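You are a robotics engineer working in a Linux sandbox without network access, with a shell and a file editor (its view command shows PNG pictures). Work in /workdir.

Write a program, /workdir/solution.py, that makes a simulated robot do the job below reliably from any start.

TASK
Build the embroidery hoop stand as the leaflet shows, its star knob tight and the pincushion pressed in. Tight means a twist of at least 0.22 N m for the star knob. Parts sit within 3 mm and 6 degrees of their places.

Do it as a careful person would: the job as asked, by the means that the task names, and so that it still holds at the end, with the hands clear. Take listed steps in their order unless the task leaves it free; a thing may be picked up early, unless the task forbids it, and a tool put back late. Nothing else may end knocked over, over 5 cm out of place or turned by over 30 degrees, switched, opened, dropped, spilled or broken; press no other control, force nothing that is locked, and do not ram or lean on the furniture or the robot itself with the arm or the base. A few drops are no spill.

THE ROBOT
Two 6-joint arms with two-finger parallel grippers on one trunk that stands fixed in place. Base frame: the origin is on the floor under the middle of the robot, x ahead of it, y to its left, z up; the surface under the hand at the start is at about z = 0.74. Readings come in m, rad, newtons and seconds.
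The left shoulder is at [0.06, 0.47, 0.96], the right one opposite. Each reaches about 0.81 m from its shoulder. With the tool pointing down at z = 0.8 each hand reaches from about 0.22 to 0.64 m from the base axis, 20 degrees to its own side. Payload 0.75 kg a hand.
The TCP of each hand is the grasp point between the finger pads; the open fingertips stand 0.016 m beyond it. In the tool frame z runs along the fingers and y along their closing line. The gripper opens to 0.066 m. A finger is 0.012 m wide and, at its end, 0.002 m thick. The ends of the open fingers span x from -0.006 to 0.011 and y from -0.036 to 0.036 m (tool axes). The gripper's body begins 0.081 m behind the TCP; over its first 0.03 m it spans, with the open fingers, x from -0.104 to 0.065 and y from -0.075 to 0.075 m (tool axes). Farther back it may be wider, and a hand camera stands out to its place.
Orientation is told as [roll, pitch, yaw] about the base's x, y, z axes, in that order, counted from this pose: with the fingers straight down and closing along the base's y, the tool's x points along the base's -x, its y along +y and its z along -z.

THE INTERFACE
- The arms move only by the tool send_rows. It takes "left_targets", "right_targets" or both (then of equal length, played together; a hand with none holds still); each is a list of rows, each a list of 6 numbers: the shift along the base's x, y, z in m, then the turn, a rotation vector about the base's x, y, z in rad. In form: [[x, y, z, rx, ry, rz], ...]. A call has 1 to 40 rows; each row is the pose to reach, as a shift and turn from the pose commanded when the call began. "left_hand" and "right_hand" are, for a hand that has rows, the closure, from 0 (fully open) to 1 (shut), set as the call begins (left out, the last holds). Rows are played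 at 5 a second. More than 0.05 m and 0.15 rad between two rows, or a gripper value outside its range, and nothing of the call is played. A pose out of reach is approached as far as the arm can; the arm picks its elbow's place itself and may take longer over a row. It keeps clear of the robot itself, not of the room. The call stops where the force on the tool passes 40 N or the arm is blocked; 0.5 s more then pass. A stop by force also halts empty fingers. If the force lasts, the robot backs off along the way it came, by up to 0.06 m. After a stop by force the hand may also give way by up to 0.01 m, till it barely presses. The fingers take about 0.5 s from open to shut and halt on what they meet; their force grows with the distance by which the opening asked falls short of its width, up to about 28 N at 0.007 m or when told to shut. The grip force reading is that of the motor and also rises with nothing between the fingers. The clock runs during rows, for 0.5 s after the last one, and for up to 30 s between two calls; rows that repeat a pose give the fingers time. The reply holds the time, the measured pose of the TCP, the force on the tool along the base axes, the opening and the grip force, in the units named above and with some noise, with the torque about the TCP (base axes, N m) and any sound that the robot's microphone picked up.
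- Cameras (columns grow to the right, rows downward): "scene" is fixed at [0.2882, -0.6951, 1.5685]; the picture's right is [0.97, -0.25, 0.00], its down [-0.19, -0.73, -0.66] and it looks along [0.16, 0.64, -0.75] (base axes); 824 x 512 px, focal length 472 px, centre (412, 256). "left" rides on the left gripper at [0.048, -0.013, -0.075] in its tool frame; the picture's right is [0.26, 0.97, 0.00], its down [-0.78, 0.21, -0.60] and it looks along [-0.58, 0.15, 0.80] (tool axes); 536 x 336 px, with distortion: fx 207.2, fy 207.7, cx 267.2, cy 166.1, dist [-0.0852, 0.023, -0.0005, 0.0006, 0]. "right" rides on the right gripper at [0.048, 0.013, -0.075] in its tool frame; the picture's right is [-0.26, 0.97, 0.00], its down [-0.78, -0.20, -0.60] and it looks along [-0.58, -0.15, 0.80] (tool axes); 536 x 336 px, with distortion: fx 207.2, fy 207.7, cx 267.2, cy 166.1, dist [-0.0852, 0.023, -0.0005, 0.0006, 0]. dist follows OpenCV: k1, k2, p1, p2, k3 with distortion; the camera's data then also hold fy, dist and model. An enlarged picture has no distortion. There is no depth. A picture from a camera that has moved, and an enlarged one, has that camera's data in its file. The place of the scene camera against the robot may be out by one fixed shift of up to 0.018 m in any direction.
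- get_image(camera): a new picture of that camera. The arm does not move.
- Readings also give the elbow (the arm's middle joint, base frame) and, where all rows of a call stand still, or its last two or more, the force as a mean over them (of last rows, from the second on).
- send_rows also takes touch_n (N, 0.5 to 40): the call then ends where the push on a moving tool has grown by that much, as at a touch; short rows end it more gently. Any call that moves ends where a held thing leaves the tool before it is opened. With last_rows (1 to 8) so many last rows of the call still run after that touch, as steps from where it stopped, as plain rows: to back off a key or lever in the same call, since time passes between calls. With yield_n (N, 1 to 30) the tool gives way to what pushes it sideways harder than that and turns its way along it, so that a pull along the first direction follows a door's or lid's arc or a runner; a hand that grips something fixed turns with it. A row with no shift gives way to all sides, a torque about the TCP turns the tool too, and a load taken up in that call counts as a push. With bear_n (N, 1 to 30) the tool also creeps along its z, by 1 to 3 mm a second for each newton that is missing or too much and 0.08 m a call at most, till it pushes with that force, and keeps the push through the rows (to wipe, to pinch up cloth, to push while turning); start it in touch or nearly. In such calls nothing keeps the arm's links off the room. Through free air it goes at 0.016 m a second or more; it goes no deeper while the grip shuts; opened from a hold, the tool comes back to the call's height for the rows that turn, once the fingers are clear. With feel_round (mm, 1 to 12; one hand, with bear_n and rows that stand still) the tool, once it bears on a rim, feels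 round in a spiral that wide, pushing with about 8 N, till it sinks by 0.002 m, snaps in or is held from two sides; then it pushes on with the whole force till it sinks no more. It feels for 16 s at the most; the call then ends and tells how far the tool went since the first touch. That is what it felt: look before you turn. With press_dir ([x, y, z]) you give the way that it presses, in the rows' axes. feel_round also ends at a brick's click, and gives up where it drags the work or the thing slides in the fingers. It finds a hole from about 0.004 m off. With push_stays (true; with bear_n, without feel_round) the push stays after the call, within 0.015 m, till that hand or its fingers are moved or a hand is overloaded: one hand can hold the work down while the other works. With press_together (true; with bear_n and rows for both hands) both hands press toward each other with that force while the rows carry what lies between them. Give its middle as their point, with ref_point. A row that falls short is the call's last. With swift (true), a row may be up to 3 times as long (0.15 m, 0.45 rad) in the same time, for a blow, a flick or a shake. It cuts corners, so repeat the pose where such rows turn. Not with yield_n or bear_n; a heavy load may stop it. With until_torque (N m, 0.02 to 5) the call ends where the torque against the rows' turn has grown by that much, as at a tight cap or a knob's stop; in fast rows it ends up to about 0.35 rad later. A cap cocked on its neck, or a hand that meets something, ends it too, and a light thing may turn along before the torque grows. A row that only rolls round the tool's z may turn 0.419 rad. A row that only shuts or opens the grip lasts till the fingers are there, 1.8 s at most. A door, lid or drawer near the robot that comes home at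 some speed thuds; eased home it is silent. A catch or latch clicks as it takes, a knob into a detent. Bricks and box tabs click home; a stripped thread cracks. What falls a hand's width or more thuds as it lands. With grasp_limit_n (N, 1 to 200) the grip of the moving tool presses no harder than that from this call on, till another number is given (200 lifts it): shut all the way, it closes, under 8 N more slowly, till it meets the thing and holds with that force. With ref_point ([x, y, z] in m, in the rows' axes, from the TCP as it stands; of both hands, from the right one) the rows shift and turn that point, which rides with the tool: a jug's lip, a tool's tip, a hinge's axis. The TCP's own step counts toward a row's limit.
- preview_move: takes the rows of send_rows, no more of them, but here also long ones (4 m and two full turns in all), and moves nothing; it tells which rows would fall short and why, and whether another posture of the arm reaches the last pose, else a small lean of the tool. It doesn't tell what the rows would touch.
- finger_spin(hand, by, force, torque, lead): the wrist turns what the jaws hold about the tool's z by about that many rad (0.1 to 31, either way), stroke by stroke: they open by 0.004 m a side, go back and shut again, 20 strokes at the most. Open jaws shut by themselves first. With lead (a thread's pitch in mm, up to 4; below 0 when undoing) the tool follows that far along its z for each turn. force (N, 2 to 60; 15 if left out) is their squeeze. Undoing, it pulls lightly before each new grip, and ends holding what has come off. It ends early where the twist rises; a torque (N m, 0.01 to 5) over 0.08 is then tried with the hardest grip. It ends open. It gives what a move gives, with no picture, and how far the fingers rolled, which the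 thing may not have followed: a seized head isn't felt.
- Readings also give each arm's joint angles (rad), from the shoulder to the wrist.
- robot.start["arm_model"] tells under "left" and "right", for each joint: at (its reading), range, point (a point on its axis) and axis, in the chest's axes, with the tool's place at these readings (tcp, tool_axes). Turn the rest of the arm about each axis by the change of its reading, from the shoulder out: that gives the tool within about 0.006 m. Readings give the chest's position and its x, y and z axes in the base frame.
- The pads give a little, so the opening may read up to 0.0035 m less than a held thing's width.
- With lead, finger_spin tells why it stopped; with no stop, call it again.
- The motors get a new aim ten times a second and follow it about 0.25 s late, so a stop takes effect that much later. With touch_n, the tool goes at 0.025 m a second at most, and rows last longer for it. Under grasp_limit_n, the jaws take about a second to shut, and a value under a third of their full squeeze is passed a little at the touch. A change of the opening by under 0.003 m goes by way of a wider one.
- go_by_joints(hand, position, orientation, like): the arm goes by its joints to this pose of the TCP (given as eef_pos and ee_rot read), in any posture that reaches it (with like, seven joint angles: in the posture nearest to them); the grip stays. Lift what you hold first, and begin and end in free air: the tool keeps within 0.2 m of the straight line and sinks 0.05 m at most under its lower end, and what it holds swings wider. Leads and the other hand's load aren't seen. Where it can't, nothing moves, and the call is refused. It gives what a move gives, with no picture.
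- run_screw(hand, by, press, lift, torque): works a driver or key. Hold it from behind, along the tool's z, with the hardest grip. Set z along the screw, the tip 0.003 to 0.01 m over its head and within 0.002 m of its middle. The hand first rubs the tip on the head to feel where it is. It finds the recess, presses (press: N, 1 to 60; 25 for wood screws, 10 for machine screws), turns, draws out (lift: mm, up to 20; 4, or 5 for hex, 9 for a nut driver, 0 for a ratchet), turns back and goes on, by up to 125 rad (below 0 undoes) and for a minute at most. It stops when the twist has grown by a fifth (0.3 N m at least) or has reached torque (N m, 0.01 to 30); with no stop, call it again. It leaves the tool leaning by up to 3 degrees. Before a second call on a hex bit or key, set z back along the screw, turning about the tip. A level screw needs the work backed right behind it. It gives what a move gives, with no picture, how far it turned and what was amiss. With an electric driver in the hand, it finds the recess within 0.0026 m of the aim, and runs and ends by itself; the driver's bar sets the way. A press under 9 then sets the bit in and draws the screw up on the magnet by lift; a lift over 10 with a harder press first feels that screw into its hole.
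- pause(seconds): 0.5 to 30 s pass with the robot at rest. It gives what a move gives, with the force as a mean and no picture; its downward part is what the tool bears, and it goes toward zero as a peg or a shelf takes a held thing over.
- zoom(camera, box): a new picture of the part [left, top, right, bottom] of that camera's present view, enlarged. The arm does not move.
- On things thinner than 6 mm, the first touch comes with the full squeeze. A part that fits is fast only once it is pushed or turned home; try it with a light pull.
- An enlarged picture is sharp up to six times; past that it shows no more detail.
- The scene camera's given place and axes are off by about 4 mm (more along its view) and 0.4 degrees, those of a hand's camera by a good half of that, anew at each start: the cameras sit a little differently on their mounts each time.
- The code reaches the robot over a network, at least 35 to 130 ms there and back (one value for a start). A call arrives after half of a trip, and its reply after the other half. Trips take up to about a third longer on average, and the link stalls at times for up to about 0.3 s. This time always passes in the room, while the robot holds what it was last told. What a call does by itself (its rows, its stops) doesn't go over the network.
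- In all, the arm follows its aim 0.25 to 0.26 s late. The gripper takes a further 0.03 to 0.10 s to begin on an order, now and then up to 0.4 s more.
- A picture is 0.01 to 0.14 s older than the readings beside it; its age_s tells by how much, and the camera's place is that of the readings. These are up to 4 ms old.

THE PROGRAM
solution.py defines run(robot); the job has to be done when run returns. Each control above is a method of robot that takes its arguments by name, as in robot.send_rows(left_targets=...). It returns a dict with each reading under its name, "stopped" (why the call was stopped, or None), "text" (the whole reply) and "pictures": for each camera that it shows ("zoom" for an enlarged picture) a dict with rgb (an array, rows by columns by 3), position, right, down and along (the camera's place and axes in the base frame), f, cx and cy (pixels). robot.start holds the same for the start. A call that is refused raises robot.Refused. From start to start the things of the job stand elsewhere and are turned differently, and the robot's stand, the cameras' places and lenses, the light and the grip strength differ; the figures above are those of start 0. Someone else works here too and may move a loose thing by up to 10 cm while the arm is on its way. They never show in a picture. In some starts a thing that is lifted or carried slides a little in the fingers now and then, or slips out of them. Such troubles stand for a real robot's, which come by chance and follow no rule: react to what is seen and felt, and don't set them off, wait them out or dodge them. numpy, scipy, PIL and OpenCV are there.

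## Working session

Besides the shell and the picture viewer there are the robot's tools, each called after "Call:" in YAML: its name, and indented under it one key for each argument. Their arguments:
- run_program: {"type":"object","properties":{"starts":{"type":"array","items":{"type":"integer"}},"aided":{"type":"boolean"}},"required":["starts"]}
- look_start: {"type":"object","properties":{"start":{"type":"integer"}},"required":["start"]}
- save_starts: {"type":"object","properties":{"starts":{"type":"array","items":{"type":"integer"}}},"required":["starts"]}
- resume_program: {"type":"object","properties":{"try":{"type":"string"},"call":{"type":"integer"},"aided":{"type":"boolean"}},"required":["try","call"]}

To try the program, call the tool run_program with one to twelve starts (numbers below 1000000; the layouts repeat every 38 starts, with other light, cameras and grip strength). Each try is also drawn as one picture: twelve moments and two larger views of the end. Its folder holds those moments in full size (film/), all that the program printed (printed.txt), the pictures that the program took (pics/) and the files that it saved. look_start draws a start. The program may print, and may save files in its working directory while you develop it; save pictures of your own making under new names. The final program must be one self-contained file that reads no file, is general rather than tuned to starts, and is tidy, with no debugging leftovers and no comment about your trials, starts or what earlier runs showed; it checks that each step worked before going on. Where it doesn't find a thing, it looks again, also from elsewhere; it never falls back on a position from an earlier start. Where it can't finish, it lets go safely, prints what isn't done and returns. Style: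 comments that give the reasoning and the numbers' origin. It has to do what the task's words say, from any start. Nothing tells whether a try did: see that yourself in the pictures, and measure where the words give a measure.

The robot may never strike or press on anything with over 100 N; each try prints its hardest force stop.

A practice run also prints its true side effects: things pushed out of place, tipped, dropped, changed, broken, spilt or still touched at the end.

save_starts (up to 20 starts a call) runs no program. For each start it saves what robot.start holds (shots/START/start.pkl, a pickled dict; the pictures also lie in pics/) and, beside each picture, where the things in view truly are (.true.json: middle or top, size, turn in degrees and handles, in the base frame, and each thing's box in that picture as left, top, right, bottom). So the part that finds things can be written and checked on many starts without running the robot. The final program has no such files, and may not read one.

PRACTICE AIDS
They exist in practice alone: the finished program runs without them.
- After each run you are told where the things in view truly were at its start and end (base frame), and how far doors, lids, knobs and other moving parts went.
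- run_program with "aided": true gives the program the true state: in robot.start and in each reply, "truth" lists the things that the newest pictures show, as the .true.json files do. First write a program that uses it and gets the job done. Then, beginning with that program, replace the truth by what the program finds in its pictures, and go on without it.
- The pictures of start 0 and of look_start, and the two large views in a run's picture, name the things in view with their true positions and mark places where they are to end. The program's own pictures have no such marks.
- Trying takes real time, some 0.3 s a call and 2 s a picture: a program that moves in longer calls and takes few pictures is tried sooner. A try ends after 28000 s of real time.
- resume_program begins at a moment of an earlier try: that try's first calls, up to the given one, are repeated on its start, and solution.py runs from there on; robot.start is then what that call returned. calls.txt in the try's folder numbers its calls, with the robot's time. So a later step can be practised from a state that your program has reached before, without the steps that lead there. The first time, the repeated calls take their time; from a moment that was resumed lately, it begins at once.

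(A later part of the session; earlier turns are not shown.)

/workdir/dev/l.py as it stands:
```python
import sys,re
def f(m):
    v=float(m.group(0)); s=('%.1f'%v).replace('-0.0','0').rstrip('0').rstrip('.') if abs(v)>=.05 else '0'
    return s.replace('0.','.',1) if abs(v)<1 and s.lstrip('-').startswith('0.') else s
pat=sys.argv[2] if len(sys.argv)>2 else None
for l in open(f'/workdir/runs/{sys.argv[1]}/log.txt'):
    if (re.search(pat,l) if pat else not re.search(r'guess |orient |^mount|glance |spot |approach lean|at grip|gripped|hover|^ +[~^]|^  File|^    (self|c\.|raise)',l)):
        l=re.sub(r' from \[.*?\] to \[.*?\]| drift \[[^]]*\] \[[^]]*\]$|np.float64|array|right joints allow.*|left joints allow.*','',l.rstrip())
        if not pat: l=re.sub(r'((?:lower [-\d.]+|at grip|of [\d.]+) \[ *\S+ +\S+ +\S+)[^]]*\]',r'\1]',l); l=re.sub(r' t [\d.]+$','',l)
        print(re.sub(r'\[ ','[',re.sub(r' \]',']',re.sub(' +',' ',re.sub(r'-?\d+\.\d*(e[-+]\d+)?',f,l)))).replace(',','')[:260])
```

```bash
cd /workdir; cat src/j_work.py
```

```text
# ---------------------------------------------------------------- handling

class Handler(Planner):
    """Picks things up, sets them down and fits them on, going by what the hands' cameras see."""

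    def __init__(self, robot):
        super().__init__(robot)
        self.subject = None  # the thing that a hand last went for

    def offset(self, part, seat):
        """The twist from the seat to where the part is."""
        return twist_between(nearest_alike(part, seat.T, part.T), part.T)

    def find_lobes(self, part, views):
        """If the part is the knob, turn it to where its five lobes are seen."""
        before = part.local

        def share(local):
            part.local = local
            return Fit(views, [part], {part: spread(1, 0.3, 2)}, self.blockers, (2.5, 1.2, 0.8)).support(part)[0]

        if part.name == "knob":
            part.local = max((before @ upright(0, yaw * DEG) for yaw in range(0, 72, 8)), key=share)

    def glance(self, hand, part):
        """Look at a part, and at what carries it, with the hand that is about to take it."""
        root = part.chain()[-1]
        family, before, radius = self.family(root), root.local, root.shape.radius
        points = np.vstack([root.points, part.points])
        view = self.snap(hand.camera, root.centre + (points - root.centre) * (1 + 12 * MM / radius))
        sigma = 3 * MM / radius / DEG
        doubt = spread(2, 0.2, sigma, 0.3) if tilt_of(root.T) < 1 * DEG else spread(2, sigma / 2)
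        search([view], family, root, doubt * 1.5, self.blockers)
        if part is not root:
            self.find_lobes(part, [view])
        fit = Fit([view], family, {hand: hand.uncertainty(hand.q), root: doubt}, self.blockers, (2.5, 1.2, 0.6), {root: before})
        #D show(fit, [view], ''); log('   glance', part.name, np.array(fit.support(*family) + fit.support(part)) * [100, 1, 100, 1], 'drift', twist_between(hand.truly(hand.q, hand.errors), hand.T) / spread(1, 1), 'moved', twist_between(before, root.local) / spread(1, 1))
        # Two things that bear each other out need not be as plain as one alone.
        for body, seen in ((root, family), (part, [part])):
            if fit.support(*seen)[0] < body.plain * (1 if part is root else 0.7):
                root.local = before
                raise Moved(body)
        hand.believe()

    def hover(self, hand, part, tool, openings):
        """Bring the fingers to just short of this pose at the part, as far open as there is room for.

        Gives the pose as corrected by a last look.
        """
        self.subject = part
        hold, out = inverse(part.T) @ tool, way_out(tool)
        clear = (part.points @ out).max() - carry(tool, TIPS) @ out + 12 * MM
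        self.travel(hand, hand.raised(shifted(tool, out * clear), 15 * MM), **hand.jaws(OPEN))
        self.glance(hand, part)
        tool = nearest_alike(part, part.T, tool @ inverse(hold)) @ hold
        room = np.array([self.clearance(tool[None], gripper_skin(round(width / MM) + 3), self.standing(part))[0]
                         for width in openings])
        opening = openings[room > min(room.max() - 0.1 * MM, 0)].max()
        hand.line(shifted(tool, out * clear), **hand.jaws(opening))
        hand.line(shifted(tool, out * 5 * MM))
        return tool

    def pinch(self, part, move):
        """Shut the jaws on the part. Gives the tool pose that was aimed at."""
        hand, width = move.hand, move.grip.width
        tool = self.hover(hand, part, move.pick, width + np.array([10, 14, 18, 22]) * MM)
        for _ in range(3):
            hand.approach(tool, TIPS)
            miss = twist_between(tool, hand.T)
            #D log('   at grip', miss / spread(1, 1), 'open %.0f' % (hand.width / MM))
            if length(miss[:2]) < 2 * MM and abs(miss[2]) < 1.2 * MM + 0.05 * part.shape.high[2]:
                break
        self.shut(part, move, tool)
        return tool

    def shut(self, part, move, tool):
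        hand, width = move.hand, move.grip.width
        self.fumbles.append(tool)
        if length((hand.T - tool)[:3, 3]) > 5 * MM:
            raise Trouble(f"the fingers do not get round the {part.name}")
        hand.set_jaws(0)
        #D log('   gripped %.1f of %.1f' % (hand.width / MM, width / MM), twist_between(tool, hand.T) / spread(1, 1), 't', hand.reply['time_s'])
        if not -(3.5 * MM + 0.1 * width) < hand.width - width < 3 * MM:  # the pads give
            raise Trouble(f"the jaws shut to {hand.width / MM:.0f} mm on the {part.name}")
        self.fumbles.pop()

    def pick(self, part, move):
        self.hold(part, move, self.pinch(part, move))
        move.hand.rise(25 * MM, 6 * MM)

    def hold(self, part, move, tool):
        """Let the part ride in the hand that has shut on it at about this tool pose."""
        hand, meant = move.hand, inverse(tool) @ part.T
        hand.held, hand.grip = part, move.grip
        part.attach(hand)
        part.local = shifted(part.local, (meant - part.local)[1, 3] * EY)  # the jaws centre it

    def face(self, taker, part):
        """Find a hand against the part in the other one. Against the black gripper that can fail: then the joints must do."""
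        before, giver = taker.local, part.parent
        views = [self.snap(hand.camera, part.centre + 1.8 * (part.points - part.centre)) for hand in (giver, taker)]
        self.single_out(part, views[:1])
        seen, doubt = [part] + giver.tips + taker.tips, 1.5 * taker.uncertainty(taker.q)
        search(views, seen, taker, doubt, self.blockers, (6, 3, 3, 1.5, 0.8))
        fit = Fit(views, seen, {taker: doubt, part: spread(1.5, 2)}, self.blockers, (2.5, 1.2, 0.6))
        #D show(fit, views, ''); log('   face', fit.support(*seen, view=views[1]), fit.support(part), twist_between(before, taker.T) / spread(1, 1), doubt / spread(1, 1))
        if fit.support(*seen, view=views[1])[0] < 0.35:
            taker.local = before
        taker.believe()

    def turn_over(self, part):
        """Lift a part that lies on its head, and pass it from hand to hand."""
        giving, taking = self.plan_turnover(part)
        giver, taker = giving.hand, taking.hand
        #D log('== turn over', part.name, giver.name, giving.cost, 'call', self.robot.calls, 't', self.robot.t)
        self.pick(part, giving)
        meant = giving.put @ part.local
        self.retire(taker)
        self.fly(giver, self.route(giver, giving.put))
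        self.fly(taker, self.route(taker, taking.pick @ BACK_OFF), **taker.jaws(OPEN))
        self.face(taker, part)
        tool = nearest_alike(part, part.T, meant) @ inverse(meant) @ taking.pick
        taker.line(tool, 6 * MM)
        #D log('   at grip', twist_between(tool, taker.T) / spread(1, 1))
        self.shut(part, taking, tool)
        self.hold(part, taking, tool)
        giver.held = None
        giver.set_jaws(OPEN)
        giver.line(giver.T @ BACK_OFF)
        self.retire(giver)

    def let_go(self, hand, part):
        hand.set_jaws(hand.width + 14 * MM)
        top = max(body.points[:, 2].max() for body in self.family(part))
        hand.rise(top - carry(hand.T, TIPS)[2] + 15 * MM)

    def release(self, hand, onto=None):
        part, hand.held = hand.held, None
        part.attach(onto)
        self.let_go(hand, part)

    def spot(self, hand, points):
        """Bring the other hand's camera to where it sees the points from the side."""
        spotter, middle = self.other(hand), points.mean(0)
        towards = np.arctan2(*(middle - spotter.shoulder)[1::-1])
        tools = [spotter.viewing(middle, towards + aside * DEG, tilt * DEG, distance)
                 for aside in range(-60, 61, 20) for tilt in (23, 38, 51) for distance in (0.2, 0.26, 0.32)]
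        if unit(carry(inverse(spotter.T), middle) - spotter.camera.local[:3, 3]) @ SIGHT > 0.9:
            tools.append(spotter.T)
        tools = np.array(tools)
        eyes = (tools @ spotter.camera.local)[:, :3, 3]
        ways = unit(eyes - middle)
        cost = spotter.strain(tools) + 3 * length(eyes - middle) + ways[:, 2] \
            + (ways @ unit(hand.camera.T[:3, 3] - middle)) ** 2 + 0.3 * (length(eyes - spotter.camera.T[:3, 3]) > MM)
        cost[self.clearance(tools, gripper_skin(66), self.standing()) < 15 * MM] = np.inf
        best, least = None, np.inf
        for i in np.argsort(cost):
            if cost[i] < least and min(self.arms_apart(spotter, tools[i], shifted(hand.T, -drop * EZ)) for drop in (0, 0.07)) > 20 * MM:
                hidden = hidden_from(eyes[i], points, self.standing() + hand.pieces).mean()
                if cost[i] + 2 * hidden < least:
                    best, least = tools[i], cost[i] + 2 * hidden
        #D log('   spot %.2f' % least, best is not None and (best @ spotter.camera.local)[:3, 3] - middle)
        if best is None:
            raise Trouble("there is no place to watch from")
        if length(twist_between(best, spotter.T)) > 1e-6:
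            if min(self.arms_apart(spotter, tool) for tool in self.route(spotter, best)) < 10 * MM:
                self.retire(spotter)
            self.fly(spotter, self.route(spotter, best), **spotter.jaws(OPEN))

    def joint_points(self, part, seat, height):
        """Points round the lower end of the part, this high over its seat, and round what it is about to meet."""
        points = carry(seat.T, part.shape.points[part.shape.points[:, 2] < 25 * MM][::3]) + height * EZ
        return np.vstack([points + 10 * MM * EZ, points - 20 * MM * EZ])

    def single_out(self, part, views):
        """Search ever more widely for a part, until it is plainly seen."""
        self.find_lobes(part, views)
        before, best = part.local, (-1, None)
        for size in (2, 5, 10):
            sigma = spread(size, size * MM / min(part.shape.radius, 0.04) / DEG)
            if size > 2 and part.parent in self.hands:
                sigma *= [1, 0.2, 1, 0.2, 1, 0.2]  # between the pads it can only slide and swing
            part.local = before
            search(views, [part], part, sigma, self.blockers, (3, 3, 2, 1.5, 0.8, 0.5)[2 * (size == 2):])
            share = Fit(views, [part], {part: spread(1.5, 3)}, self.blockers, (1.5, 0.8)).support(part)[0]
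            if share > best[0] + 0.05:
                best = share, part.local
            if share > part.plain:
                break
        part.local = best[1]

    def watch(self, part, seat, wide=False, play=lying(1.5, 0.7)):
        """Find the part against what carries its seat, with both hands' cameras; play is how that may have shifted.

        A wide look also makes sure that all that is built so far is still in place.
        """
        ground = seat.chain()[-1]
        built = [body for body in self.family(ground) if body is not part]
        before = {body: body.local for body in (ground, part, *self.hands)}
        points = np.vstack([ground.points, part.points]) if wide else self.joint_points(part, seat, self.offset(part, seat)[2])
        points = np.vstack([points, points.mean(0) + grid(*[(-30 * MM, 30 * MM)] * 3)])
        views = [self.snap(hand.camera, points) for hand in self.hands]
        free = {hand: hand.uncertainty(hand.q) if wide else spread(0.8, 0.15) for hand in self.hands} | {ground: play}
        search(views, built, ground, play * (2.5 if wide else 1.5), self.blockers)
        for hand, view in zip(self.hands, views) if wide else ():
            search([view], built, hand, free[hand], self.blockers, (2, 1.5, 0.8))
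        fit = Fit(views, built, free, self.blockers, (2.5, 1.2, 0.6), before)
        if fit.support(*built)[0] < 0.75 * ground.plain:
            #D show(fit, views, ''); log('   ground lost', wide, fit.support(*built))
            for body, local in before.items():
                body.local = local
            if wide:
                raise Moved(ground)
            return self.watch(part, seat, True, 2 * play)
        self.single_out(part, views)
        free |= {body: spread(0.4, 0.7, 1.5, 0.15) for body in built[1:]} | {part: spread(1.5, 2)}
        fit = Fit(views, built + [part], free, self.blockers, (2, 1.2, 0.8, 0.5), before | {b: b.home for b in built[1:]})
        #D show(fit, views, ''); log('   watch', 'WIDE' * wide, 'off', self.offset(part, seat) / spread(1, 1), 'sup', np.array([fit.support(*b, view=v)[0] for b in ([part], built) for v in views]), 'slid %.1f' % (length(twist_between(before[ground], ground.local)[:3]) / MM), *['LOW %s %d/%d' % (b.name, 100 * fit.support(b)[0], fit.support(b)[1]) for b in built if fit.support(b)[0] < .5 and fit.support(b)[1] > 12], 'drift', *[twist_between(h.truly(h.q, h.errors), h.T)[:3] / MM for h in self.hands])
        for hand in self.hands:
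            hand.believe()
        if fit.support(part)[0] < 0.65 * part.plain:
            part.local = before[part]
            raise Trouble(f"the {part.name} is not seen where it should be")
        for body in built[1:] if wide and ground.name == "base" else ():
            share, visible = fit.support(body)
            if (0.55 * body.plain - share) * visible > 5:
                raise Moved(body)
        return self.offset(part, seat)

    def over(self, hand, seat, height):
        """The tool pose that holds the part this high straight above its seat."""
        return shifted(nearest_alike(hand.held, seat.T, hand.held.T), height * EZ) @ inverse(hand.held.local)

    def sink(self, hand, seat, height):
        """Let the part down along what guides it, in steps, as each millimetre past a jam adds a newton."""
        part, jams = hand.held, 0
        while jams < 2 and (above := self.offset(part, seat)[2] - height) > 2.5 * MM:
            goal = shifted(hand.T, -above / np.ceil(above / (11 * MM)) * EZ)
            hand.line(goal, 6 * MM)
            #D self.tell('sink %.1f' % (height / MM), hand, seat)
            if (hand.T - goal)[2, 3] > 2.5 * MM:
                hand.wriggle(hand.by_wrist(hand.joints_for(goal), TIPS)[0], TIPS, 3 * MM)
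                #D self.tell('sink wriggle', hand, seat)
                jams += 1

    def pass_gate(self, hand, seat, gate):
        """Get the held part past a tip or into a rim: aim and push; if it rests on the edge, rub it about."""
        part = hand.held

        def blocked():
            return self.offset(part, seat)[2] > gate - 2.2 * MM

        for attempt in range(7):
            if not blocked():
                return
            mouth = part.local[:3, 3]
            pressing = hand.approach(self.over(hand, seat, gate - 0.5 * MM), mouth, beyond=5 * MM)
            #D self.tell('peck %.1f' % (gate / MM), hand, seat)
            if blocked():
                hand.wriggle(pressing, mouth, 3 * MM)
                #D self.tell('wriggle', hand, seat)
            if blocked() and attempt % 2 and part.name not in FOLDS:  # its 8 N would swing a part held at one side
                hand.feel_round()
                #D self.tell('felt', hand, seat); log(told(hand.reply))
            self.watch(part, seat)
        raise Trouble(f"the {part.name} does not go on")

    def bring(self, part, move):
        """Bring the held part to just above its first gate, in sight of both hands."""
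        hand, seat = move.hand, move.seat
        # The first look is from above the post, as someone may have moved the base meanwhile.
        self.travel(hand, hand.raised(move.put, max(seat.headroom, TABLE_Z + 0.1 - seat.T[2, 3] - seat.short) + 4 * MM))
        self.spot(hand, self.joint_points(part, seat, seat.gates[0]))
        height = self.watch(part, seat, wide=True)[2]
        if length(self.offset(part, seat)[:2]) > 8 * MM:
            hand.line(self.over(hand, seat, max(height, seat.gates[0] + 10 * MM)))
        hand.line(self.over(hand, seat, seat.gates[0] + 5 * MM))
        #D self.tell('hover', hand, seat)
        self.watch(part, seat)

    def insert(self, hand, seat):
        part = hand.held
        for _ in range(3):
            for gate in seat.gates:
                self.sink(hand, seat, gate + 5 * MM)
                self.pass_gate(hand, seat, gate)
            self.sink(hand, seat, seat.short)
            # Once it is well past its last gate, it drops home when let go.
            if self.offset(part, seat)[2] < seat.short + 2.5 * MM or self.watch(part, seat)[2] < seat.gates[-1] - 4 * MM:
                return
        raise Trouble(f"the {part.name} jams")

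    def set_down(self, part, move):
        hand = move.hand
        self.travel(hand, hand.raised(move.put, 25 * MM))
        hand.line(self.over(hand, move.seat, -2 * MM), 6 * MM)
        #D self.tell('down', hand, move.seat)
        self.release(hand)
        part.local = upright((*part.T[:2, 3], move.seat.T[2, 3]), yaw_of(part.T))

    def shove(self, arm):
        hand, tool, shift = self.plan_shove(arm)
        #D log('== shove', arm.name, hand.name, shift / MM, 'call', self.robot.calls, 't', self.robot.t)
        tool = self.hover(hand, arm, tool, np.zeros(1))
        pressing = hand.approach(tool, TIPS, lift=7 * MM)
        #D log('   in slot', twist_between(tool, hand.T) / spread(1, 1))
        if (hand.T - tool)[2, 3] > 3 * MM:
            hand.wriggle(pressing, TIPS, 4 * MM)
        hand.line(shifted(tool, shift + 4 * MM * unit(shift * [1, 1, 0])), 3 * MM)  # the slot leaves 4 mm of play
        #D log('   shoved', twist_between(tool, hand.T) / spread(1, 1))
        hand.rise(0.04)
        arm.local = shifted(arm.T, shift)
        self.find_again(arm)

    def carry_out(self, part, move):
        #D move.hand and log('== carry', part.name, 'cost %.1f' % move.cost, move.hand.name, 'tilt %.0f' % (tilt_of(move.grip.hold @ pose(DOWN)) / DEG), 'from', part.T[:3, 3], 'to', move.seat.T[:3, 3], 'gates' * len(move.seat.gates[:1]), 'call', self.robot.calls, 't', self.robot.t)
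        hand, seat = move.hand, move.seat
        if move.cost > 20 and overturned(part):
            return self.turn_over(part)
        if move.cost > 8 and self.hemmed_in(part):
            return self.shove(part)
        if move.cost == np.inf:
            raise Lost(f"no hand gets the {part.name} to its place")
        if hand.held is None:
            self.pick(part, move)
        if seat.parent is None:
            return self.set_down(part, move)
        self.bring(part, move)
        try:
            self.insert(hand, seat)
        except Trouble:
            if hand.holds():  # else it may well have dropped home
                raise
        self.release(hand, seat.parent)
        self.check(hand, part, seat)

    def check(self, hand, part, seat, play=lying(1.5, 0.7)):
        """Look whether a part has gone home or hangs where it was let go; failing both, look from elsewhere."""
        home = nearest_alike(part, seat.T, part.T)
        for guess in (home, part.T):
            part.attach(seat.parent, guess)
            with contextlib.suppress(Trouble):
                return self.watch(part, seat, True, play)
        hand.rise(0.04)
        part.attach(seat.parent, home)
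        self.spot(hand, self.joint_points(part, seat, 0))
        return self.watch(part, seat, True, 2 * play)

    def recover(self, trouble):
        """Get the hands clear, and look for whatever is no longer known to be where it was."""
        for hand in self.hands:
            if hand.held and not hand.holds():
                hand.held.attach(None)
                hand.held = None
            if hand.held is None:
                hand.set_jaws(hand.width + 14 * MM)
            hand.anchor()
            if hand.T[2, 2] > -0.55 and hand.held is None:  # fingers that lie this flat have to draw back first
                hand.line(hand.T @ BACK_OFF)
                self.retire(hand)
            elif hand.T[2, 3] < TABLE_Z + 0.21:  # else it is above the finished stand already
                hand.rise(0.05)
        lost = trouble.body if isinstance(trouble, Moved) else self.subject.chain()[-1]
        if lost not in self.hands:
            self.find_again(lost)
        for hand in self.hands:
            if hand.held and lost.name != "base":  # it needs a fresh grip, or has to wait
                self.carry_out(hand.held, self.plan_aside(hand.held, ()))
```

```bash
cd /workdir; for s in 1 3 11 5 13 2; do echo "#### $s"; python dev/l.py 023_start$s '==|TROUBLE|FAILED|GAVE|BUILT|END' | cut -c1-170 | tail -32; done
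```

```text
#### 1
== shove pale arm left [-9.3 0 -.1] call 184 t 354.8
v28== carry pale arm cost 3.8 right tilt 30 gates call 210 t 417.1
== carry washer cost 1 right tilt 10 gates call 243 t 481.7
== carry knob cost .6 right tilt 20 gates call 266 t 514.9
TROUBLE the knob is not seen where it should be t 547.5
== carry knob cost 1 right tilt 20 call 290 t 556.2
== carry knob cost .3 right tilt 10 gates call 294 t 568.1
== tighten .2 right height 7.4 call 320 t 611.9
== tighten .2 right height 6.3 call 333 t 649.7
== tighten .2 right height 5.2 call 346 t 685.1
== tighten .2 right height 4.1 call 358 t 718
== tighten .2 right height 3 call 370 t 750.8
== tighten .2 right height 1.9 call 382 t 783.9
== tighten .2 right height .8 call 395 t 820.6
== tighten .2 right height 0 call 410 t 856.7
TROUBLE the fingers have slid off the knob t 882.1
TROUBLE the left arm stopped: stopped in row 1 (right hand): the held thing left the tool; the commanded pose is now the measured one t 882.8
== drag .3 right tilt 10 call 442 t 924
== tighten .1 right height 0 call 457 t 962.9
TROUBLE the fingers have slid off the knob t 976.6
v62== tighten .1 right height 0 call 489 t 1020.6
TROUBLE the fingers have slid off the knob t 1050.3
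== tighten .1 right height 0 call 522 t 1090.2
TROUBLE the fingers have slid off the knob t 1118.5
v66== tighten .1 right height 0 call 554 t 1158.1
TROUBLE the fingers have slid off the knob t 1185.9
== tighten .1 right height 0 call 586 t 1225.9
TROUBLE the fingers have slid off the knob t 1257.7
v70== tighten .1 right height 0 call 620 t 1301.3
TROUBLE the fingers have slid off the knob t 1328.9
GAVE UP Lost("the step 'knob tight' keeps failing") ['knob tight']
END 1339.3 calls 634 pics 188 cpu 126 23:38:12 mem 548
#### 3
== drag .8 left tilt 20 call 64 t 130.2
== carry spool cost .2 right tilt 10 gates call 77 t 162.8
== carry pincushion cost 8.2 left tilt 50 gates call 103 t 208.8
== press 20 .1 right tilt 0 call 128 t 254.2
== carry column cost .5 right tilt 10 gates call 144 t 288.4
== carry dark arm cost .4 left tilt 0 gates call 178 t 348.5
== carry pale arm cost .7 left tilt 10 gates call 207 t 400
== carry washer cost 1.1 right tilt 10 gates call 251 t 478.3
== carry knob cost .4 right tilt 10 gates call 277 t 525.1
== tighten 0 left height 7.4 call 300 t 565.2
== tighten 0 left height 6.3 call 313 t 601.2
== tighten 0 left height 5.2 call 325 t 635.8
== tighten 0 left height 4.1 call 337 t 669
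== tighten 0 left height 3 call 349 t 701.8
== tighten 0 left height 1.9 call 361 t 736.8
== tighten 0 left height .8 call 379 t 776.5
== tighten 0 left height 0 call 398 t 818.9
TROUBLE the fingers have slid off the knob t 847.3
== tighten 0 left height 0 call 429 t 878.5
TROUBLE the fingers have slid off the knob t 902.1
v58== tighten 0 left height 0 call 458 t 937.7
TROUBLE the fingers have slid off the knob t 964.1
== tighten 0 left height 0 call 489 t 1000.2
TROUBLE the fingers have slid off the knob t 1027.4
v62== tighten 0 left height 0 call 520 t 1063.7
TROUBLE the fingers have slid off the knob t 1092
== tighten 0 left height 0 call 551 t 1127.7
TROUBLE the fingers have slid off the knob t 1154.1
v66== tighten .1 left height 0 call 582 t 1192.1
TROUBLE the fingers have slid off the knob t 1215
v68GAVE UP Lost("the step 'knob tight' keeps failing") ['knob tight']
END 1266.9 calls 617 pics 195 cpu 126 23:39:22 mem 555
#### 11
== carry column cost .1 left tilt 0 gates call 130 t 257.4
== carry dark arm cost .4 left tilt 0 gates call 162 t 313.6
== carry pale arm cost .7 left tilt 10 gates call 188 t 352.7
== carry washer cost 1.7 left tilt 20 gates call 218 t 408.4
== carry knob cost 4.5 right tilt 10 call 242 t 453.4
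== carry knob cost .2 left tilt 0 gates call 254 t 485
== tighten 0 left height 7.4 call 277 t 525.6
== tighten 0 left height 6.3 call 289 t 557.7
== tighten 0 left height 5.3 call 301 t 593.4
== tighten 0 left height 4.2 call 318 t 631.6
== tighten 0 left height 3.1 call 330 t 667.1
== tighten 0 left height 2 call 342 t 701.7
== tighten 0 left height 1 call 354 t 734.6
== tighten 0 left height 0 call 366 t 769.5
TROUBLE the fingers have slid off the knob t 799.4
v54== tighten .2 left height 0 call 400 t 836.5
TROUBLE the fingers have slid off the knob t 863.5
== drag .4 left tilt 10 call 430 t 901.8
TROUBLE the pale arm is not where it was t 916.6
== drag .5 left tilt 10 call 497 t 1034.3
== tighten 0 left height 0 call 508 t 1060.9
TROUBLE the fingers have slid off the knob t 1076
v65== tighten 0 left height 0 call 539 t 1116.4
TROUBLE the fingers have slid off the knob t 1140
== tighten 0 left height 0 call 570 t 1179.3
TROUBLE the fingers have slid off the knob t 1207.6
== drag .4 left tilt 10 call 602 t 1245.9
TROUBLE the pale arm is not where it was t 1283
v75== tighten 0 left height 0 call 686 t 1441.1
TROUBLE the fingers have slid off the knob t 1461.2
GAVE UP Lost("the step 'knob tight' keeps failing") ['knob tight']
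END 1471.5 calls 699 pics 235 cpu 144 23:45:28 mem 469
#### 5
v32== carry pale arm cost inf left tilt 80 gates call 271 t 505.4
== shove pale arm left [-14.4 -4.8 -9.5] call 271 t 505.4
v34== carry pale arm cost inf left tilt 80 gates call 297 t 566.7
== shove pale arm left [-7.5 -2.5 0] call 297 t 566.7
v36== carry pale arm cost 1.8 left tilt 0 gates call 323 t 627.6
== carry washer cost 1.1 right tilt 10 gates call 359 t 687.2
== carry knob cost .4 right tilt 10 gates call 388 t 732.4
== tighten 0 left height 7.4 call 408 t 762.7
== tighten 0 left height 6.3 call 421 t 798.2
== tighten 0 left height 5.2 call 435 t 835.1
== tighten 0 left height 4.1 call 447 t 867.4
== tighten 0 left height 3 call 461 t 904.8
== tighten 0 left height 1.9 call 473 t 939.4
== tighten 0 left height .8 call 485 t 972
== tighten 0 left height 0 call 497 t 1004.4
TROUBLE the fingers have slid off the knob t 1030.3
== drag .3 left tilt 10 call 531 t 1076.7
== tighten .1 left height 0 call 543 t 1106.5
TROUBLE the fingers have slid off the knob t 1127.8
v69== tighten .1 left height 0 call 574 t 1168.7
TROUBLE the fingers have slid off the knob t 1191.6
== tighten .2 left height 0 call 605 t 1238.6
TROUBLE the fingers have slid off the knob t 1263.9
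== drag .3 left tilt 10 call 637 t 1310.7
TROUBLE the pale arm is not where it was t 1325.4
== drag .4 left tilt 0 call 740 t 1543.3
== tighten .2 left height 0 call 755 t 1575.2
TROUBLE the fingers have slid off the knob t 1596.4
v84== tighten .1 left height 0 call 786 t 1634.5
TROUBLE the fingers have slid off the knob t 1655.7
v86GAVE UP Lost("the step 'knob tight' keeps failing") ['knob tight']
END 1707.8 calls 820 pics 294 cpu 156 23:46:50 mem 555
#### 13
== carry pincushion cost .4 right tilt 10 gates call 189 t 368.6
== press 20 .2 right tilt 10 call 212 t 405.8
== carry column cost .2 right tilt 10 gates call 227 t 433.4
== carry dark arm cost .4 left tilt 0 gates call 260 t 485.9
== carry pale arm cost .7 left tilt 10 gates call 291 t 542.5
== carry washer cost .8 right tilt 10 gates call 320 t 587.2
== carry knob cost .2 right tilt 10 gates call 348 t 634.8
== tighten .2 left height 7.4 call 370 t 672.5
== tighten .2 left height 6.3 call 383 t 709.3
== tighten .2 left height 5.2 call 398 t 748.5
== tighten .2 left height 4.1 call 410 t 781.5
== tighten .2 left height 3 call 425 t 820.8
== tighten .2 left height 1.9 call 438 t 855.8
== tighten .2 left height .8 call 450 t 890.2
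== tighten .2 left height 0 call 467 t 930.4
TROUBLE the fingers have slid off the knob t 955.5
== drag .3 left tilt 10 call 495 t 986.9
== tighten .1 left height 0 call 510 t 1022.8
TROUBLE the fingers have slid off the knob t 1038.4
== tighten 0 left height 0 call 541 t 1074.8
TROUBLE the fingers have slid off the knob t 1099.2
v65== tighten .1 left height 0 call 571 t 1134.9
TROUBLE the fingers have slid off the knob t 1157.4
== tighten .1 left height 0 call 601 t 1193.1
TROUBLE the fingers have slid off the knob t 1217.2
v69== tighten .2 left height 0 call 631 t 1253.1
TROUBLE the fingers have slid off the knob t 1275.3
== drag .4 left tilt 10 call 660 t 1307.9
== tighten .2 left height 0 call 672 t 1339.3
TROUBLE the fingers have slid off the knob t 1353.6
GAVE UP Lost("the step 'knob tight' keeps failing") ['knob tight']
END 1363.8 calls 685 pics 229 cpu 131 23:38:57 mem 494
#### 2
== press 20 .1 right tilt 0 call 132 t 270
== press 27 .1 right tilt 0 call 147 t 298.9
== carry column cost 1.2 left tilt 30 gates call 162 t 326.9
== carry dark arm cost 1.7 left tilt 30 gates call 194 t 377.7
== carry pale arm cost 2.4 left tilt 40 gates call 219 t 413.5
== carry washer cost 1 right tilt 10 gates call 248 t 458.5
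== carry knob cost 1.2 left tilt 30 gates call 275 t 508.9
== tighten .3 right height 7.4 call 301 t 557.7
== tighten .3 right height 6.3 call 313 t 591.7
== tighten .2 right height 5.2 call 325 t 626.9
== tighten .3 right height 4.1 call 337 t 662.3
== tighten .3 right height 3 call 349 t 697.1
== tighten .3 right height 1.9 call 361 t 729.9
== tighten .3 right height .8 call 375 t 769.7
== tighten .3 right height 0 call 391 t 809.3
TROUBLE the fingers have slid off the knob t 833.9
== drag .4 right tilt 10 call 422 t 873.7
== tighten .1 right height 0 call 438 t 914.4
TROUBLE the fingers have slid off the knob t 928.7
== tighten .2 right height 0 call 468 t 968.8
TROUBLE the fingers have slid off the knob t 999.2
v62== tighten .1 right height 0 call 500 t 1039.2
TROUBLE the fingers have slid off the knob t 1069.3
== tighten 0 right height 0 call 533 t 1112.6
TROUBLE the fingers have slid off the knob t 1142.8
== drag .3 right tilt 10 call 563 t 1185.9
== tighten .2 right height 0 call 576 t 1218.8
TROUBLE the fingers have slid off the knob t 1232
v70== tighten .2 right height 0 call 606 t 1274.7
TROUBLE the fingers do not get round the knob t 1298.9
GAVE UP Lost("the step 'knob tight' keeps failing") ['knob tight']
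END 1307.2 calls 618 pics 173 cpu 118 23:38:43 mem 556
```

```bash
cd /workdir; for s in 3 13; do echo "#### $s"; python dev/l.py 023_start$s '== tighten|twist|nip|gripped|TROUBLE' | cut -c1-200 | awk '/height .8/{f=1} f' | head -64; done
```

```text
#### 3
== tighten 0 left height .8 call 379 t 776.5
 gripped 36.3 of 37 [.4 -1.2 2.1 .2 -.2 .1] t 799.4
 twist True q6 -2156 tq -9 F [-2.6 3.4 -.5] [-.4 -1.7 25.7] w 36.3 t 802
 nip q6 -2132 tq 7 None
 nip q6 -2098 tq 11 None
 nip q6 -2053 tq 7 None
 twist False q6 785 tq 12 F [-4 5.1 8.9] [-.5 1.9 25] w 36.4 t 810.8
 twist False q6 2740 tq 27 F [-.4 2.3 7.2] [1.4 -.3 24.4] w 36.4 t 814.5
== tighten 0 left height 0 call 398 t 818.9
 gripped 35.9 of 37 [-.1 -.2 .7 -.3 -.5 .1] t 841.5
 twist False q6 67 tq 19 F [-1.7 5.6 14.8] [-2.5 9.9 22.3] w 16 t 847.3
TROUBLE the fingers have slid off the knob t 847.3
== tighten 0 left height 0 call 429 t 878.5
 gripped 36.1 of 37 [-.2 -.2 -1.9 .3 .2 .1] t 898.8
 twist True q6 -1299 tq -8 F [.4 -1.2 .3] [-21.2 -9.3 19.9] w .1 t 902.1
TROUBLE the fingers have slid off the knob t 902.1
v58== tighten 0 left height 0 call 458 t 937.7
 gripped 35.7 of 37 [.4 -.5 .4 .1 .2 .2] t 961
 twist True q6 -1488 tq -8 F [-6.6 8.3 -.9] [-19.7 -9.3 19.7] w .3 t 964.1
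TROUBLE the fingers have slid off the knob t 964.1
== tighten 0 left height 0 call 489 t 1000.2
 gripped 35.9 of 37 [.3 -.9 1.1 .1 -.2 -.3] t 1024.6
 twist True q6 -1571 tq -5 F [-7 10 -.9] [-17.3 -12.2 22.8] w 0 t 1027.4
TROUBLE the fingers have slid off the knob t 1027.4
v62== tighten 0 left height 0 call 520 t 1063.7
 gripped 36.3 of 37 [-.3 1.7 -.1 .9 -.1 .1] t 1087.5
 twist True q6 -1160 tq -7 F [-3.6 5.5 -1.2] [-18.9 -6.4 20.2] w 0 t 1092
TROUBLE the fingers have slid off the knob t 1092
== tighten 0 left height 0 call 551 t 1127.7
 gripped 36.6 of 37 [.9 -.9 1.9 .1 .2 0] t 1150.7
 twist True q6 -1217 tq -6 F [-3.6 3.9 -.4] [-16.6 -8.1 21] w 0 t 1154.1
TROUBLE the fingers have slid off the knob t 1154.1
v66== tighten .1 left height 0 call 582 t 1192.1
 gripped 36.7 of 37 [.1 .1 1.9 -.1 .1 .1] t 1211.1
 twist True q6 -1171 tq -10 F [-2.9 5.1 .1] [-16.9 -5.8 20.2] w 0 t 1215
TROUBLE the fingers have slid off the knob t 1215
#### 13
== tighten .2 left height .8 call 450 t 890.2
 gripped 36.8 of 37 [-.1 .1 .5 .1 .2 0] t 912.4
 twist False q6 54 tq 20 F [-1.1 2.3 7.3] [-1.1 .3 23.8] w 36.8 t 918.2
 twist False q6 2731 tq 30 F [-1 1 9.2] [-.1 .4 22.7] w 36.8 t 923
 nip q6 2751 tq 24 None
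 nip q6 2776 tq 26 None
 nip q6 2812 tq 29 None
== tighten .2 left height 0 call 467 t 930.4
 gripped 36.2 of 37 [.4 -.9 0 -.2 .1 .1] t 948.8
 twist False q6 46 tq 26 F [-5 6.1 15.8] [-2.8 7 20.2] w 16.7 t 955.5
TROUBLE the fingers have slid off the knob t 955.5
 gripped 31.1 of 32 [.5 .6 -.3 -.1 .1 0] t 1011.2
== tighten .1 left height 0 call 510 t 1022.8
 gripped 36.8 of 37 [.3 -.8 1.6 -.2 -.1 -.1] t 1035.5
 twist True q6 -1570 tq -4 F [-1.2 2.3 .2] [-17.4 -8.2 21.6] w .2 t 1038.4
TROUBLE the fingers have slid off the knob t 1038.4
== tighten 0 left height 0 call 541 t 1074.8
 gripped 35.9 of 37 [-.7 .8 .5 -.1 .4 -.1] t 1095.7
 twist True q6 -1144 tq -10 F [6.4 -7 .3] [-20.5 -6.4 19.7] w .1 t 1099.2
TROUBLE the fingers have slid off the knob t 1099.2
v65== tighten .1 left height 0 call 571 t 1134.9
 gripped 36.2 of 37 [.5 -1.5 1.4 -.4 -.1 .1] t 1154
 twist True q6 -1231 tq -7 F [2.2 -3.1 1.7] [-18.9 -9.1 20.2] w 0 t 1157.4
TROUBLE the fingers have slid off the knob t 1157.4
== tighten .1 left height 0 call 601 t 1193.1
 gripped 36.1 of 37 [.2 .2 .1 0 -.1 0] t 1213.7
 twist True q6 -1127 tq -12 F [4.1 -5.2 .2] [-17.3 -6.3 18.3] w 0 t 1217.2
TROUBLE the fingers have slid off the knob t 1217.2
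v69== tighten .2 left height 0 call 631 t 1253.1
 gripped 36.8 of 37 [-.1 .7 2.4 .2 .3 -.2] t 1272
 twist True q6 -1249 tq -13 F [-.2 .8 -.3] [-19.7 -7.7 22] w 0 t 1275.3
TROUBLE the fingers have slid off the knob t 1275.3
 gripped 31 of 32 [.1 -.9 .6 -.4 .2 .1] t 1331
== tighten .2 left height 0 call 672 t 1339.3
 gripped 35.9 of 37 [.1 -.3 1 .1 .5 -.1] t 1350.1
 twist True q6 -1224 tq -9 F [5.2 -8.7 2] [-18.3 -6.4 20.1] w 0 t 1353.6
TROUBLE the fingers have slid off the knob t 1353.6
```

```bash
cd /workdir; cat src/e_hand.py
```

```text
# ---------------------------------------------------------------- one arm

class Trouble(Exception):
    """A step did not go as meant; the text says how."""


class Moved(Trouble):
    """A thing is not where it was."""

    def __init__(self, body):
        super().__init__(f"the {body.name} is not where it was")
        self.body = body


class Lost(Exception):
    """The job cannot go on; the text says why."""


OPEN = 0.066
TIPS = 16 * MM * EZ  # in the tool's axes
DOWN = np.diag([-1.0, 1, -1])  # the tool's axes at a reading of no turn
SIGHT = unit(np.array([-0.3, 0, 1]))  # a hand camera's line of sight just clear of the fingertips, in tool axes
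UPPER_ARM, FOREARM, WRIST = 0.30585, 0.3, 0.1997  # from arm_model
# Joints here are: waist, lean of the upper arm, bend of the elbow, and the wrist's
# roll, pitch and roll. The limits are arm_model's, less room for corrections; the
# pitch keeps clear of zero, where the two rolls would fall in line.
LOWEST = np.array([-2.0, -1.0, 0.39, -2.6, 0.17, -2.95])
HIGHEST = np.array([2.0, 1.405, 2.6, 2.6, 2.12, 2.95])
# Friction makes a moving joint trail its aim by this much (rad, from steps each way).
BAND = np.array([5.5, 12, 8.5, 2, 1.5, 5]) * 1e-3
STIFFNESS = np.array([150, 330, 300, 60, 140, 21])  # N m/rad, from the joints' give under pressing
ELBOW_CRANK = 0.1955  # rad between the upper arm and the line from shoulder to elbow, from arm_model
SHOULDER, ROLL = np.eye(6)[[1, 5]]
FINE = [1, 3, 4, 5]  # see approach()


def tool_pose(at, bearing, tilt=0.0):
    """The fingers down, then swung by tilt towards the bearing, with the camera on the near side."""
    return pose(turn(EZ * bearing) @ turn(-EY * tilt) @ DOWN, at)


def forearm_axes(waist, lean):
    return Rotation.from_euler("ZY", np.stack([waist, lean], -1)).as_matrix()


class Hand(Body):
    """An arm with its gripper and camera. Its pose is the best guess of where the tool truly is."""

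    def __init__(self, robot, side, pair):
        super().__init__(side, PALM, margin=3 * MM)
        self.robot, self.pair = robot, pair
        start = robot.start
        self.shoulder = np.add(start["chest position"], start["arm_model"][side]["point"][1])
        self.fingers = [(k, Body("finger", shape, parent=self, margin=(0.7 + i) * MM))
                        for k, shapes in FINGER_PIECES.items() for i, shape in enumerate(shapes)]
        self.tips = [body for k, body in self.fingers if body.shape is FINGER_PIECES[k][0]]
        self.held = self.grip = None
        self.errors, self.doubt = np.zeros(22), np.eye(22)  # see flaws()
        self.drift = np.eye(4)  # what the last look showed beyond those errors
        self.command = None
        self.note(start)
        self.told_mount = inverse(self.T) @ camera_pose(start["pictures"][side])
        self.camera = Body(side, local=self.told_mount, parent=self)

    @property
    def pieces(self):
        return [self] + [body for _, body in self.fingers]

    # Kinematics.

    def joints(self, T):
        """The joint angles for one tool pose or a stack of them, elbow up."""
        wrist = T[..., :3, 3] - WRIST * T[..., :3, 2] - self.shoulder
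        waist = np.arctan2(wrist[..., 1], wrist[..., 0])
        bend = np.arccos(np.clip((length(wrist) ** 2 - UPPER_ARM ** 2 - FOREARM ** 2)
                                 / (2 * UPPER_ARM * FOREARM), -1, 1))
        lean = np.arctan2(length(wrist[..., :2]), wrist[..., 2]) \
            - np.arctan2(FOREARM * np.sin(bend), UPPER_ARM + FOREARM * np.cos(bend))
        M = forearm_axes(waist, lean + bend).swapaxes(-1, -2) @ T[..., :3, :3]
        return np.stack([waist, lean, bend, np.arctan2(M[..., 1, 2], M[..., 0, 2]),
                         np.arccos(np.clip(M[..., 2, 2], -1, 1)), np.arctan2(M[..., 2, 1], -M[..., 2, 0])], -1)

    def links(self, q):
        """The places of shoulder, elbow and wrist."""
        upper, fore = (np.sin(a) * heading(q[..., 0]) + np.cos(a) * EZ for a in (q[..., 1:2], q[..., 1:2] + q[..., 2:3]))
        return self.shoulder, self.shoulder + UPPER_ARM * upper, self.shoulder + UPPER_ARM * upper + FOREARM * fore

    def tool(self, q):
        """The tool pose for one set of joint angles or a stack of them."""
        T = np.zeros(q.shape[:-1] + (4, 4)) + np.eye(4)
        T[..., :3, :3] = forearm_axes(q[..., 0], q[..., 1] + q[..., 2]) @ Rotation.from_euler("ZYZ", q[..., 3:]).as_matrix()
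        return shifted(T, self.links(q)[2] + WRIST * T[..., :3, 2])

    def jacobian(self, q, pivot=(0, 0, 0)):
        """How each joint shifts and turns a point given in the tool's axes."""
        T = self.tool(q + 1e-5 * np.eye(7)[:, :6]) @ pose(at=pivot)
        return np.array([twist_between(T[6], moved) for moved in T[:6]]).T * 1e5

    def strain(self, T):
        """For a stack of tool poses, a cost that grows towards the joints' limits and the trunk, and is infinite beyond."""
        q = self.joints_for(T)
        room = np.c_[np.minimum(q - LOWEST, HIGHEST - q), np.ones(len(q))]
        near = (room.min(1) > 0) & (T[:, 0, 3] - 0.13 * T[:, 0, 2].clip(0) < 0.31)
        if near.any():
            P = carry(self.tool(q[near]), gripper_skin(66)[::4, :3])
            room[near, 6] = TRUNK.distance(P.reshape(-1, 3)).reshape(len(P), -1).min(1) - 14 * MM
        cost = np.maximum(1 - room / [0.3, 0.12, 0.45, 0.6, 0.38, 0.2, 0.015], 0) ** 2 @ [1, 2, 2, 1, 2, 2, 3]
        return np.where(room.min(1) > 0, cost, np.inf)

    def raised(self, T, by):
        """Tool poses lifted by so much, and drawn in as far as the reach demands."""
        T = shifted(T, by * EZ)
        for _ in range(6):
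            q = self.joints_for(T)
            excess = (UPPER_ARM + FOREARM) * (np.cos(q[..., 2] / 2) - np.cos(LOWEST[2] / 2))
            if excess.max() < 0.5 * MM:
                break
            T[..., :3, 3] -= heading(q[..., 0]) * np.maximum(excess, 0)[..., None]
        return T

    def viewing(self, target, bearing, tilt, distance):
        """The tool pose whose camera has the target in plain sight at this distance."""
        R = tool_pose(0, bearing, tilt)[:3, :3]
        return pose(R, target - R @ (self.camera.local[:3, 3] + distance * SIGHT))

    # From the readings to the true pose.

    def flaws(self, q, errors):
        """The stand's pose, the joints' misreadings at q, and the tool's seat on the wrist.

        The 22 errors count in their typical sizes. A joint misreads by its zero
        and by its give under the weight that it bears.
        """
        _, lean, bend, roll, pitch, _ = np.moveaxis(q, -1, 0)
        out, up = np.sin(lean + bend), np.cos(lean + bend)
        give = errors[17:] * DEG
        misreading = errors[:6] * 2 * DEG + np.stack([
            0 * out, give[0] * np.sin(lean) + give[1] * out, give[2] * out,
            give[3] * out * np.sin(roll) * np.sin(pitch),
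            give[4] * (up * np.sin(pitch) + out * np.cos(roll) * np.cos(pitch)), 0 * out], -1)
        stand = nudged(pose(at=self.shoulder), np.r_[errors[6:11], 0] * spread(14, 0.5, 0, 8)) @ pose(at=-self.shoulder)
        return stand, misreading, nudged(np.eye(4), errors[11:17] * spread(4, 1))

    @property
    def root(self):
        """Where the shoulder truly is."""
        return carry(self.flaws(self.q, self.errors)[0], self.shoulder)

    def truly(self, q, errors):
        stand, misreading, seat = self.flaws(q, errors)
        return stand @ self.tool(q + misreading) @ seat

    def joints_for(self, T):
        """The joints' readings at which the tool truly is at T (or at each of a stack)."""
        stand, _, seat = self.flaws(self.q, self.errors)
        q = self.joints(inverse(stand) @ T @ inverse(seat @ self.drift))
        return q - self.flaws(q - self.flaws(q, self.errors)[1], self.errors)[1]

    def effects(self, q):
        T = self.truly(q, self.errors)
        return np.array([twist_between(T, self.truly(q, self.errors + step)) for step in np.eye(22) / 100]).T * 100

    def learn(self, q, seen, covariance):
        """One Kalman step on the errors; what they leave unexplained is about 0.7 mm and 0.2 degrees."""
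        A = self.effects(q)
        gain = self.doubt @ A.T @ np.linalg.inv(A @ self.doubt @ A.T + covariance + np.diag(spread(0.7, 0.2) ** 2))
        self.errors = self.errors + gain @ twist_between(self.truly(q, self.errors), seen)
        self.doubt = self.doubt - gain @ A @ self.doubt

    def uncertainty(self, q):
        A = self.effects(q)
        return np.sqrt(np.diag(A @ self.doubt @ A.T) + spread(1.2, 0.35) ** 2)

    def pose_at(self, q):
        return self.truly(q, self.errors) @ self.drift

    def stand_at(self, q):
        self.q, self.local = q, self.pose_at(q)

    def place_at(self, read):
        """Angles are read in steps of 0.1 degree and places in steps of 0.1 mm: take both together."""
        steps = spread(0.1, 0.1)
        A = np.vstack([self.jacobian(self.angles) / steps[:, None], np.eye(6) / steps[3]])
        lack = np.r_[twist_between(self.tool(self.angles), read) / steps, np.zeros(6)]
        self.stand_at(self.angles + np.linalg.lstsq(A, lack, rcond=None)[0])

    def believe(self):
        """Keep the pose that a fit has just given this hand."""
        self.drift = inverse(self.truly(self.q, self.errors)) @ self.local

    def note(self, reply):
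        self.reply = reply
        self.width = float(np.clip(reply[self.name + "_gripper_width"], 0, OPEN))
        for k, finger in self.fingers:
            finger.local = pose(at=EY * k * self.width / 2)
        waist, lean, _, bend, roll, pitch, spin = reply[self.name + "_joint angles"]
        k = -np.sign(self.shoulder[1])  # the left arm counts like a mirror image of the right
        self.angles = np.array([k * waist, lean + ELBOW_CRANK, bend - ELBOW_CRANK, k * roll, pitch, k * spin])
        axes = Rotation.from_euler("xyz", reply[self.name + "_ee_rot"]).as_matrix() @ DOWN
        self.place_at(pose(axes, reply[self.name + "_eef_pos"]))

    # Moving.

    def aim(self, q, way=0):
        """The command that brings the joints to q against friction, and against their sag (rad, from steps each way)."""
        return self.tool(q + BAND * way - [0, 0.0065 + 0.02 * np.sin(q[1]), 0.01, 0, 0, 0])

    def anchor(self):
        """Rows count from the commanded pose, which is not told: command a known one, right here."""
        self.command = self.aim(self.q)
        try:
            self.note(self.robot.go_by_joints(
                hand=self.name, position=self.command[:3, 3].tolist(), like=self.reply[self.name + "_joint angles"],
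                orientation=Rotation.from_matrix(self.command[:3, :3] @ DOWN).as_euler("xyz").tolist()))
        except self.robot.Refused:
            #D log('anchor refused', traceback.format_exc()[-200:])
            self.command = self.tool(self.q)  # which it is after most stops

    def send(self, commands, may_stop=False, **options):
        """Play the commands, and tell whether the robot stopped them, as it may if so allowed."""
        if self.command is None:
            self.anchor()
        rows, last = [], self.command
        for T in commands:
            twist = twist_between(last, T)
            n = int(max(length(twist[:3]) / 0.048, length(twist[3:]) / 0.145)) + 1
            rows += [nudged(last, twist * (i + 1) / n) for i in range(n)]
            last = T
        while rows:
            twists = (twist_between(self.command, T) for T in rows[:40])
            batch = [twist.tolist() for twist in itertools.takewhile(lambda twist: length(twist[3:]) < 2.95, twists)]
            self.note(self.robot.send_rows(**{self.name + "_targets": batch}, **options))
            self.command, rows, stopped = rows[len(batch) - 1], rows[len(batch):], self.reply["stopped"]
            #D dump('sent', self.name, self.joints(self.command), self.q, self.angles, self.reply[self.name + '_wrist_force'], self.reply[self.name + '_torque'], self.reply['stopped'], options); told(self.reply) and log('   TOLD', told(self.reply))
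            if stopped or "bear_n" in options:  # the robot then resets the commands of both arms
                for hand in self.pair:
                    hand.command = None
            if self.held and not self.holds():
                raise Trouble(f"the {self.held.name} has slipped out of the fingers")
            if stopped and not may_stop:
                raise Trouble(f"the {self.name} arm stopped: {stopped}")
            if stopped:
                return True
        return False

    def drive(self, path, **options):
        """Take the joints along the path and let them settle; then slacken their aims, or they would creep on."""
        commands, last, way = [], self.q, 0
        for q in path:
            way = np.clip(way + (q - last) / 1e-3, -1, 1)
            commands.append(self.aim(q, way))
            last = q
        if last[2] < 0.1 or abs(last[5]) > 3.08:
            raise Trouble(f"the {self.name} arm does not reach there")
        self.send(commands + commands[-1:] * 2 + [self.aim(last)], **options)
        if np.abs(self.q - last).max() > 0.12:  # far more than friction and load account for
            self.command = None
            raise Trouble(f"the {self.name} arm does not get there")

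    def follow(self, path, **options):
        self.drive(self.joints_for(np.array(path)), **options)

    def line(self, T, step=10 * MM, **options):
        """Move straight to T, by about step a row and slowest at the end."""
        twist = twist_between(self.T, T)
        n = int(max(length(twist[:3]), 0.15 * length(twist[3:])) / step) + 2
        self.follow([nudged(self.T, twist * (1 - left ** 1.3)) for left in np.linspace(1, 0, n + 1)[1:]], **options)

    def rise(self, by, step=10 * MM, **options):
        self.line(self.raised(self.T, by), step, **options)

    def by_wrist(self, q, pivot):
        """Joint angles that put the pivot where q does while waist and elbow stay as they are, and the lean that costs."""
        J, step = self.jacobian(q, pivot), self.q - q
        step[FINE] -= np.linalg.solve(J[[0, 1, 2, 5]][:, FINE], (J @ step)[[0, 1, 2, 5]])
        return q + step, length((J @ step)[3:])

    def approach(self, T, pivot=(0, 0, 0), beyond=0.0, lift=5 * MM):
        """Come down on T from just above it, and go on beyond; the pivot (tool's axes) lands within about 0.6 mm.

        The big joints stick and then jump by millimetres, the wrist hardly does. So
        waist and elbow stay stuck, the wrist aims, and the shoulder alone goes down.
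        """
        ideal = self.joints_for(T)
        up = SHOULDER / self.jacobian(ideal, pivot)[2, 1]
        for tries_left in (2, 1, 0):
            q, lean = self.by_wrist(ideal, pivot)
            clear = self.q + SHOULDER * min((q + lift * up - self.q)[1], 0)
            if lean < 0.8 * DEG or not tries_left:
                break
            if (self.T - T)[2, 3] < 1.5 * MM:
                self.drive([self.q + lift * up])
            self.line(self.pose_at(ideal + lift * up))
        #D log('       approach lean %.2f after %d' % (lean / DEG, 2 - tries_left))
        q = ideal + (q - ideal) * min(2 * DEG / lean, 1)
        top = (clear - q)[1] / up[1]
        self.drive([clear] + [q + height * up for height in (top, *np.linspace(top, -beyond, int((top + beyond) / (3 * MM)) + 2))])
        return q - beyond * up

    def wriggle(self, q, pivot, radius):
        """Keep bearing down as at q, while the wrist rubs the pivot round in a spiral."""
        steer = np.linalg.inv(self.jacobian(q, pivot)[[0, 1, 5], 3:])
        sizes = np.interp(np.arange(15), [0, 10, 14], [0.3, 1, 0])
        self.drive([q] + [q + np.r_[0, 0, 0, steer @ (size * (radius * heading(1.1 * k) + 1.5 * DEG * np.sin(1.7 * k) * EZ))]
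                          for k, size in enumerate(sizes)])

    def feel_round(self):
        self.send([self.aim(self.q)] * 2, may_stop=True, bear_n=4, feel_round=4, press_dir=[0, 0, -1])

    def pressing(self, force, roll=0.0):
        """The command that presses the fingers straight down; a mere shift would also push sideways."""
        give = -force * self.jacobian(self.q, TIPS)[2] / STIFFNESS
        return self.aim(self.q + give + roll * ROLL, np.clip(give / 2e-3, -1, 1))

    def push(self, force):
        self.send([self.pressing(force * min(k / 6, 1)) for k in range(1, 12)], may_stop=True)
        #D log('     push %d' % force, self.reply[self.name + '_wrist_force'], self.reply['stopped'], self.T[:3, 3] / MM)
        self.drive([self.q])

    def twist(self, by, force, **options):
        """Turn clockwise while bearing down."""
        rolls = np.linspace(0, by, int(by / 0.14) + 2)
        return self.send([self.pressing(force, roll) for roll in rolls], may_stop=True, **options)

    def torque(self):
        """What resists a clockwise turn, the wrist's own friction included."""
        return -self.tool(self.q)[:3, 2] @ self.reply[self.name + "_torque"]

    def holds(self):
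        return self.width > self.grip.width / 4

    def set_jaws(self, width):
        self.send([self.aim(self.q)] * 2, **self.jaws(width))

    def jaws(self, width):
        """The option that opens the jaws so far as a move begins."""
        return {self.name + "_hand": float(np.clip(1 - width / OPEN, 0, 1))}
```

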